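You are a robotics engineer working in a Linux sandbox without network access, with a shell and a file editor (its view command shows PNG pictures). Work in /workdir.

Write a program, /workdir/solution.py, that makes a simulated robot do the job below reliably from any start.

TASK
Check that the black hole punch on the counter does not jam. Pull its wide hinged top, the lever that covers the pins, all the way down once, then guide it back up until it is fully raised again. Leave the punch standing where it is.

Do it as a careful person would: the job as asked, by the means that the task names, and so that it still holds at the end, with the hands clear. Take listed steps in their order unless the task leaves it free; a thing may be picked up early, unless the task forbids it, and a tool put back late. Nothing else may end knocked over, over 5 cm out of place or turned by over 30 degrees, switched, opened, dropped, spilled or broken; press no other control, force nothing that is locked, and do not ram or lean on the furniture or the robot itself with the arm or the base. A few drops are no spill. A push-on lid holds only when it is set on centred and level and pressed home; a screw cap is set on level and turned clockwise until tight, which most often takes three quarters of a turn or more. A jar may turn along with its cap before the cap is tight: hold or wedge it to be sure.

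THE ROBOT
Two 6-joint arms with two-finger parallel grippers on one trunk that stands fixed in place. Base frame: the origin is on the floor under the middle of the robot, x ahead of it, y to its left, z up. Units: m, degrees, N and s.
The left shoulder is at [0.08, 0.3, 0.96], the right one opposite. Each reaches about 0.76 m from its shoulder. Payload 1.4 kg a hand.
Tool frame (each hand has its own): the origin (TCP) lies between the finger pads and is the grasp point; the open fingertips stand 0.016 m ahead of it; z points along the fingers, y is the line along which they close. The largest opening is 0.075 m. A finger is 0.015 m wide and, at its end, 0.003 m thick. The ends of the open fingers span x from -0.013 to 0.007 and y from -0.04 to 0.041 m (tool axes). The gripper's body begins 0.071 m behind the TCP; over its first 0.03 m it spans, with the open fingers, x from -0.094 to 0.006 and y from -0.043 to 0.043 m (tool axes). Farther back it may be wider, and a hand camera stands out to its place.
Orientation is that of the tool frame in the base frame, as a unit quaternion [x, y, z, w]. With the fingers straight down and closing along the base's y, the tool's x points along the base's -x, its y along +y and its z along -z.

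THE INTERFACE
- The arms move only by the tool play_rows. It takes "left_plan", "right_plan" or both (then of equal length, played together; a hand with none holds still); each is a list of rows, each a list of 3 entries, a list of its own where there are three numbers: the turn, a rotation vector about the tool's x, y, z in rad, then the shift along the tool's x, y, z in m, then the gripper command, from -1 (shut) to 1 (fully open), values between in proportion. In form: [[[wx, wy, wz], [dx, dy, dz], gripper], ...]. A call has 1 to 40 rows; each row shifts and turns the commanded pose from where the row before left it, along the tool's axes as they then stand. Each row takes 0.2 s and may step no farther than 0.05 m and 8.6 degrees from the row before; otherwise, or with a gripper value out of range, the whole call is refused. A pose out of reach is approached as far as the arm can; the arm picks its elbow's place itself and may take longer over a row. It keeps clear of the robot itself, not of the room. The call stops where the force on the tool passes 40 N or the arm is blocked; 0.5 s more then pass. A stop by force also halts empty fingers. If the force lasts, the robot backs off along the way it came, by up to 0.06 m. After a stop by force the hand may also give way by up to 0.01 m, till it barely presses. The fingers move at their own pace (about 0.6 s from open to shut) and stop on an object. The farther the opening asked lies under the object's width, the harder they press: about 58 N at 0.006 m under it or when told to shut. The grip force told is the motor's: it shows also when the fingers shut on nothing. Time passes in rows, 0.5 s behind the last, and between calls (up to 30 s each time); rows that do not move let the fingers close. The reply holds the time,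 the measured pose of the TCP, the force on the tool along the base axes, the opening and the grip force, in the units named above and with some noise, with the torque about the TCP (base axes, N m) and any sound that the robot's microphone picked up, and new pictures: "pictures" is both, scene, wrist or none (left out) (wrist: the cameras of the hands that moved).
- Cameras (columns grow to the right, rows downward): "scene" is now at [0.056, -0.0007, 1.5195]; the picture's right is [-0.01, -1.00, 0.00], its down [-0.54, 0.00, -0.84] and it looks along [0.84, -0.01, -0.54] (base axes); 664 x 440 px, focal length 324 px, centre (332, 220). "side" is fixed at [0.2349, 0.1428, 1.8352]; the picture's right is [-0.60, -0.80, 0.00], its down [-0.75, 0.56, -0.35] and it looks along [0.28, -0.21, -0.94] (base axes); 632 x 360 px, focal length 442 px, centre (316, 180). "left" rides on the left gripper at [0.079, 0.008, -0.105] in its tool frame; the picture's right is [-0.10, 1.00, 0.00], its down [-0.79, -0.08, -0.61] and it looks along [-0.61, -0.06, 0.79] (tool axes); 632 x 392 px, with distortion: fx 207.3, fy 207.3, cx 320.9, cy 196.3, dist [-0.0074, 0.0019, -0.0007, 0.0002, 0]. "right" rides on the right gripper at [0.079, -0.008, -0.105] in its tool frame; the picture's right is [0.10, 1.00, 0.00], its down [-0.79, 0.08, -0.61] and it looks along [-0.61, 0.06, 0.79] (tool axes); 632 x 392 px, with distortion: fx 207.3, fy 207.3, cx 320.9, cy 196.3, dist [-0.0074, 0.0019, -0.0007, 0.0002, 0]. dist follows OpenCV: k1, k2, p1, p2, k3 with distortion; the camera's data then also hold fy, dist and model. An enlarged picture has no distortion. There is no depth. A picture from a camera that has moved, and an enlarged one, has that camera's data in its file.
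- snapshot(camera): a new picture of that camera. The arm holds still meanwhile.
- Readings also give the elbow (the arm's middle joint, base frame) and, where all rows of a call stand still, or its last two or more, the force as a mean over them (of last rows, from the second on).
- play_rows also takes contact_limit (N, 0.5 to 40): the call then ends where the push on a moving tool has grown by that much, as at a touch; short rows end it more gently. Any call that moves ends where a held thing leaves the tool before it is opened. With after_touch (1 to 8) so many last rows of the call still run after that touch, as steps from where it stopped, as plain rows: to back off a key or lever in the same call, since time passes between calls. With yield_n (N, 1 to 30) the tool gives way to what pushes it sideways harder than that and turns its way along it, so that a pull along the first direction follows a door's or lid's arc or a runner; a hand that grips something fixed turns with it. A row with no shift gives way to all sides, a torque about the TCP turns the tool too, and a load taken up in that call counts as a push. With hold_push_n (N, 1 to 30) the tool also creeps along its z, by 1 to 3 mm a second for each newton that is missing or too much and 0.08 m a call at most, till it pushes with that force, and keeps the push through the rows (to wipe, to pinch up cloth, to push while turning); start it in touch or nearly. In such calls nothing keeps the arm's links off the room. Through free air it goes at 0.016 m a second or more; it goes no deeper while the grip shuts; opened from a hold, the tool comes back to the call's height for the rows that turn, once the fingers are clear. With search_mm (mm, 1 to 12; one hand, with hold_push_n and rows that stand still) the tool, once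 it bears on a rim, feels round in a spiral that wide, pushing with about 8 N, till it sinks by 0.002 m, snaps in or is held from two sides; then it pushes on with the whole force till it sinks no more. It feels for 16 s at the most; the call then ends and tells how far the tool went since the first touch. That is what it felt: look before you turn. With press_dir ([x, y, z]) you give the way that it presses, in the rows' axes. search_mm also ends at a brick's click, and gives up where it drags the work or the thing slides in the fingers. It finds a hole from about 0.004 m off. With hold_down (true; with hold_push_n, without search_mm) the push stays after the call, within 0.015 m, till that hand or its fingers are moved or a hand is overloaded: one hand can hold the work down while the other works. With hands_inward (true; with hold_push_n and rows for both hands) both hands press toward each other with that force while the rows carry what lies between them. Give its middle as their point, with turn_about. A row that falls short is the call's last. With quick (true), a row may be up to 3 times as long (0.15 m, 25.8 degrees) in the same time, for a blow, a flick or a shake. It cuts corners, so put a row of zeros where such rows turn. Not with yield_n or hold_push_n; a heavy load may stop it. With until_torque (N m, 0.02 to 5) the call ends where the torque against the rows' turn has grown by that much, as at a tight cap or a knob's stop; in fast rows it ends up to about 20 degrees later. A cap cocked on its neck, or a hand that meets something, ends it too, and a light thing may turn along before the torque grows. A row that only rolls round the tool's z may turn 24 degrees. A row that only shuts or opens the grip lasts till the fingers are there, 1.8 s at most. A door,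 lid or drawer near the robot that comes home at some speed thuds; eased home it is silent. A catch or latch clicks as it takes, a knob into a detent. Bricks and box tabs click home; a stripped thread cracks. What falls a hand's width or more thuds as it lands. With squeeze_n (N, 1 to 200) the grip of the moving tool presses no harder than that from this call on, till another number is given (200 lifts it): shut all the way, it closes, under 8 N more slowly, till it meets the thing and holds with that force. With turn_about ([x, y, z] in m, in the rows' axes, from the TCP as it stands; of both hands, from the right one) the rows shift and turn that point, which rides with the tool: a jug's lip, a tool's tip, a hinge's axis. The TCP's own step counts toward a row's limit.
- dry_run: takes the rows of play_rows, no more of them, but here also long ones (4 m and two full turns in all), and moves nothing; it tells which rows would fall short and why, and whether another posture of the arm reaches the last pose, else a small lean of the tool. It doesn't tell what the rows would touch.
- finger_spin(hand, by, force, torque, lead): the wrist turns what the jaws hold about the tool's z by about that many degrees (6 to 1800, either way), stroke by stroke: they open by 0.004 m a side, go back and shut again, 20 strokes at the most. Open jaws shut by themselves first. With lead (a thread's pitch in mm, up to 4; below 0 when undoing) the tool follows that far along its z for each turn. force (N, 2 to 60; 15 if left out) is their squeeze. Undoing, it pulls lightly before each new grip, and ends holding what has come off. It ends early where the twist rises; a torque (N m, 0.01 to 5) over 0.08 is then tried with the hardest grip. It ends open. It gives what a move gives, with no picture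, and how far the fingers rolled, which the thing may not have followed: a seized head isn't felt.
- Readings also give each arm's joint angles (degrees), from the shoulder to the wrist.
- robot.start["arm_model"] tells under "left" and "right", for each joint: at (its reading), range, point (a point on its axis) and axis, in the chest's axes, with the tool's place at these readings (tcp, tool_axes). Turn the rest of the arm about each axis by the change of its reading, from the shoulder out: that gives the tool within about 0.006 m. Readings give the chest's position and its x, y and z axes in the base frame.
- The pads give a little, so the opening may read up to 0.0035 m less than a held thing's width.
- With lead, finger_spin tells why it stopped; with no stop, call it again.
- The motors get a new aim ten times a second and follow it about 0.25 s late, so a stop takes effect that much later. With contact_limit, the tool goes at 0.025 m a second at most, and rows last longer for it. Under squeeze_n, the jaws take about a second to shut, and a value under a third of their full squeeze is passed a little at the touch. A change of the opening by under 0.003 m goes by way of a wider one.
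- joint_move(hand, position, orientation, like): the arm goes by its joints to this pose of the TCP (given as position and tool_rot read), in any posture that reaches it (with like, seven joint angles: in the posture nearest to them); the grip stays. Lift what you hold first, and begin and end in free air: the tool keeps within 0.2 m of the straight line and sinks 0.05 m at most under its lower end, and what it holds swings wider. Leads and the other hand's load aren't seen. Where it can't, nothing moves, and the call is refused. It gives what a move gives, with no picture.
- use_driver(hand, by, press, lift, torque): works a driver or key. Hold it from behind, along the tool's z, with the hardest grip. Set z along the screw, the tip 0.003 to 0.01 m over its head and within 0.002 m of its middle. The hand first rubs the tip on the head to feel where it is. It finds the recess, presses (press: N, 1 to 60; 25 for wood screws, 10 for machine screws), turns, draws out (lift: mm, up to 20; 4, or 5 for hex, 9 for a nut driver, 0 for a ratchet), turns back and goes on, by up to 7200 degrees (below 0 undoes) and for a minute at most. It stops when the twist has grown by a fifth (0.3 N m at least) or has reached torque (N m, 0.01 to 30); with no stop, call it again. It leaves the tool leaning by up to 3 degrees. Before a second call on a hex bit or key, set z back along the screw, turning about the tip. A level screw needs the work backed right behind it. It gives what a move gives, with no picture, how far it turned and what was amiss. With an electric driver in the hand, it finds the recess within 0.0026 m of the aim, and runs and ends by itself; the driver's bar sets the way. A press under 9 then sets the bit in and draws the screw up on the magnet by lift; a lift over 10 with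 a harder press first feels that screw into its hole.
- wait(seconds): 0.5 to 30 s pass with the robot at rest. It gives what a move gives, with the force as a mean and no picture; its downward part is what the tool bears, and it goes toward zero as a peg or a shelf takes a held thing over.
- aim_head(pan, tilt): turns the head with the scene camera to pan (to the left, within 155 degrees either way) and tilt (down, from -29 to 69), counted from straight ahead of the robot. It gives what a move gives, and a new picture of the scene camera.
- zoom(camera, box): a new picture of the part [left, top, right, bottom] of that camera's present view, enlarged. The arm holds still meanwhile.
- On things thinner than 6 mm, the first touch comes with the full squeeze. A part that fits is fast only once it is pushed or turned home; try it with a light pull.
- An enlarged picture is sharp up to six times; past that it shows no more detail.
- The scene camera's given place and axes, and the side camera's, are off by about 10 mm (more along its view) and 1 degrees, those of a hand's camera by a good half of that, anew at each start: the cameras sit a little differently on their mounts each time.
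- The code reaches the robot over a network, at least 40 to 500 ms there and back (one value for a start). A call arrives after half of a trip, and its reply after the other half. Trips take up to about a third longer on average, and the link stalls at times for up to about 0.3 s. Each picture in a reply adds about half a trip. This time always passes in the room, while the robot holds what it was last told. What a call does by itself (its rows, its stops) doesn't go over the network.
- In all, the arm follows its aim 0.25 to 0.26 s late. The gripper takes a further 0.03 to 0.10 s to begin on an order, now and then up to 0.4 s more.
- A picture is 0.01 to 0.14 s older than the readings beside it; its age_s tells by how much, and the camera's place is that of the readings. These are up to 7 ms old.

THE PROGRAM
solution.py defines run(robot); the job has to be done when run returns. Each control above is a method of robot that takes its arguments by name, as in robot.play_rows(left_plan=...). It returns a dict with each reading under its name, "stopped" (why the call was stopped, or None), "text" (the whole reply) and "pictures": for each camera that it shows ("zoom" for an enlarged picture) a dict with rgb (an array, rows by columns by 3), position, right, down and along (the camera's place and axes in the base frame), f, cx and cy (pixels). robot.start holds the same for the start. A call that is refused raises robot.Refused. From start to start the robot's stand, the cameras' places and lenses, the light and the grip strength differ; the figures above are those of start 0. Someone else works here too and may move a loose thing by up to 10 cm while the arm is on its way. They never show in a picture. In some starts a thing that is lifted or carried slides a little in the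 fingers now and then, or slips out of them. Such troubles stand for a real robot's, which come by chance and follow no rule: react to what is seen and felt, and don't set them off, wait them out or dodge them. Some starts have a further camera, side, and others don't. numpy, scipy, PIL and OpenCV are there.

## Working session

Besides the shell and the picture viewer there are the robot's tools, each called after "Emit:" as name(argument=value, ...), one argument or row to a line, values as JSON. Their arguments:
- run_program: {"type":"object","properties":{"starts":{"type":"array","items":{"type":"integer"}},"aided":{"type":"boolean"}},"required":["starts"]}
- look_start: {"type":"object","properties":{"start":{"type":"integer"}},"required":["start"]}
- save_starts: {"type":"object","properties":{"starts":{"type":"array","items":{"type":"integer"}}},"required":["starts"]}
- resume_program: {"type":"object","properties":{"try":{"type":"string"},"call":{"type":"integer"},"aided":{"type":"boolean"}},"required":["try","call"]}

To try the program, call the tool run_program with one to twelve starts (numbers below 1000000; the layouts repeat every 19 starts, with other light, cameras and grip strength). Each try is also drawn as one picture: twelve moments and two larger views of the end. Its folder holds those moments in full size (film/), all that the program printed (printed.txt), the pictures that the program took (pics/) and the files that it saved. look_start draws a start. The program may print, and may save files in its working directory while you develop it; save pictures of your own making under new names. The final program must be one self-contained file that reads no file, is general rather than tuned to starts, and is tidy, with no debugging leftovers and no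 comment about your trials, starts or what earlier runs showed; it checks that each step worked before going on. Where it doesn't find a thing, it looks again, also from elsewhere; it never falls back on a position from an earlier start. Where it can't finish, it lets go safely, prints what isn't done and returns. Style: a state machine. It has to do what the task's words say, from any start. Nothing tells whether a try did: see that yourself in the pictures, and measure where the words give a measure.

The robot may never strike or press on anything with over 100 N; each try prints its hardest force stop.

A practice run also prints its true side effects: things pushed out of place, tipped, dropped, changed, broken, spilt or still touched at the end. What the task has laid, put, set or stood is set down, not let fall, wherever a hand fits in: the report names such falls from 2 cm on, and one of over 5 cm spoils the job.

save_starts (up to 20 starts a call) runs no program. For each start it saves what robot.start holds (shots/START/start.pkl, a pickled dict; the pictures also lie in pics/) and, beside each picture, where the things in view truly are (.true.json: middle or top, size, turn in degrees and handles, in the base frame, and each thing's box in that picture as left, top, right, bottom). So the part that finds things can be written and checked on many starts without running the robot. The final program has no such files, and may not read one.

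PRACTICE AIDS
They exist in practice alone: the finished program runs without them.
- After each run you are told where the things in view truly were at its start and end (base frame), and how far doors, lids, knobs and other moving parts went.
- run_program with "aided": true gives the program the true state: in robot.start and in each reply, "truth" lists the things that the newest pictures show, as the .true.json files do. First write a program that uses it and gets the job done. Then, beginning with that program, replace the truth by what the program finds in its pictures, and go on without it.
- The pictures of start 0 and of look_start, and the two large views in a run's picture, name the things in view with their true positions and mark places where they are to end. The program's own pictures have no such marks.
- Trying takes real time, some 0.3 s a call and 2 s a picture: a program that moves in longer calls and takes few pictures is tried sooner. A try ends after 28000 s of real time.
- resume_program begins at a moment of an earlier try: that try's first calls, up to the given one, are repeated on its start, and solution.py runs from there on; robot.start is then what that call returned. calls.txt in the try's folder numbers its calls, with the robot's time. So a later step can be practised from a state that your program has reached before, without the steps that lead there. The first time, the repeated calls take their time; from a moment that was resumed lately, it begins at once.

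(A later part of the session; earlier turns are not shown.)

View /workdir/my/sheet46b.png

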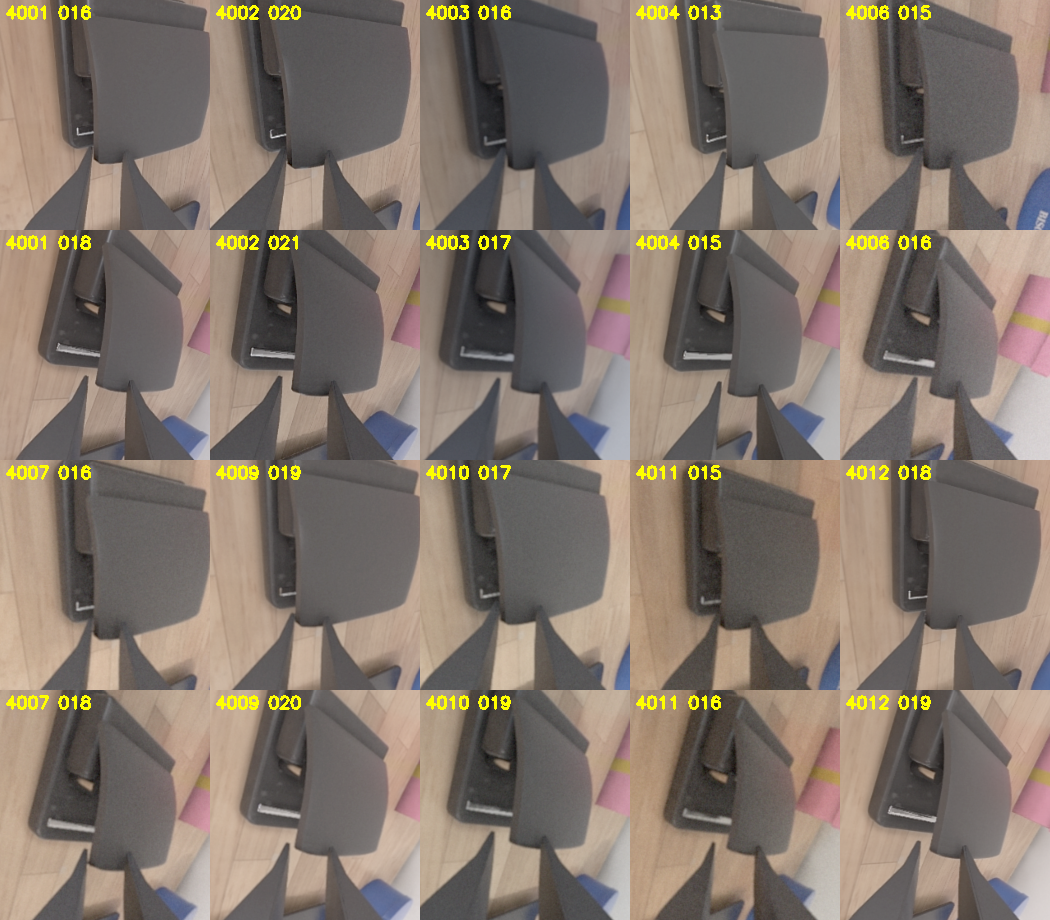

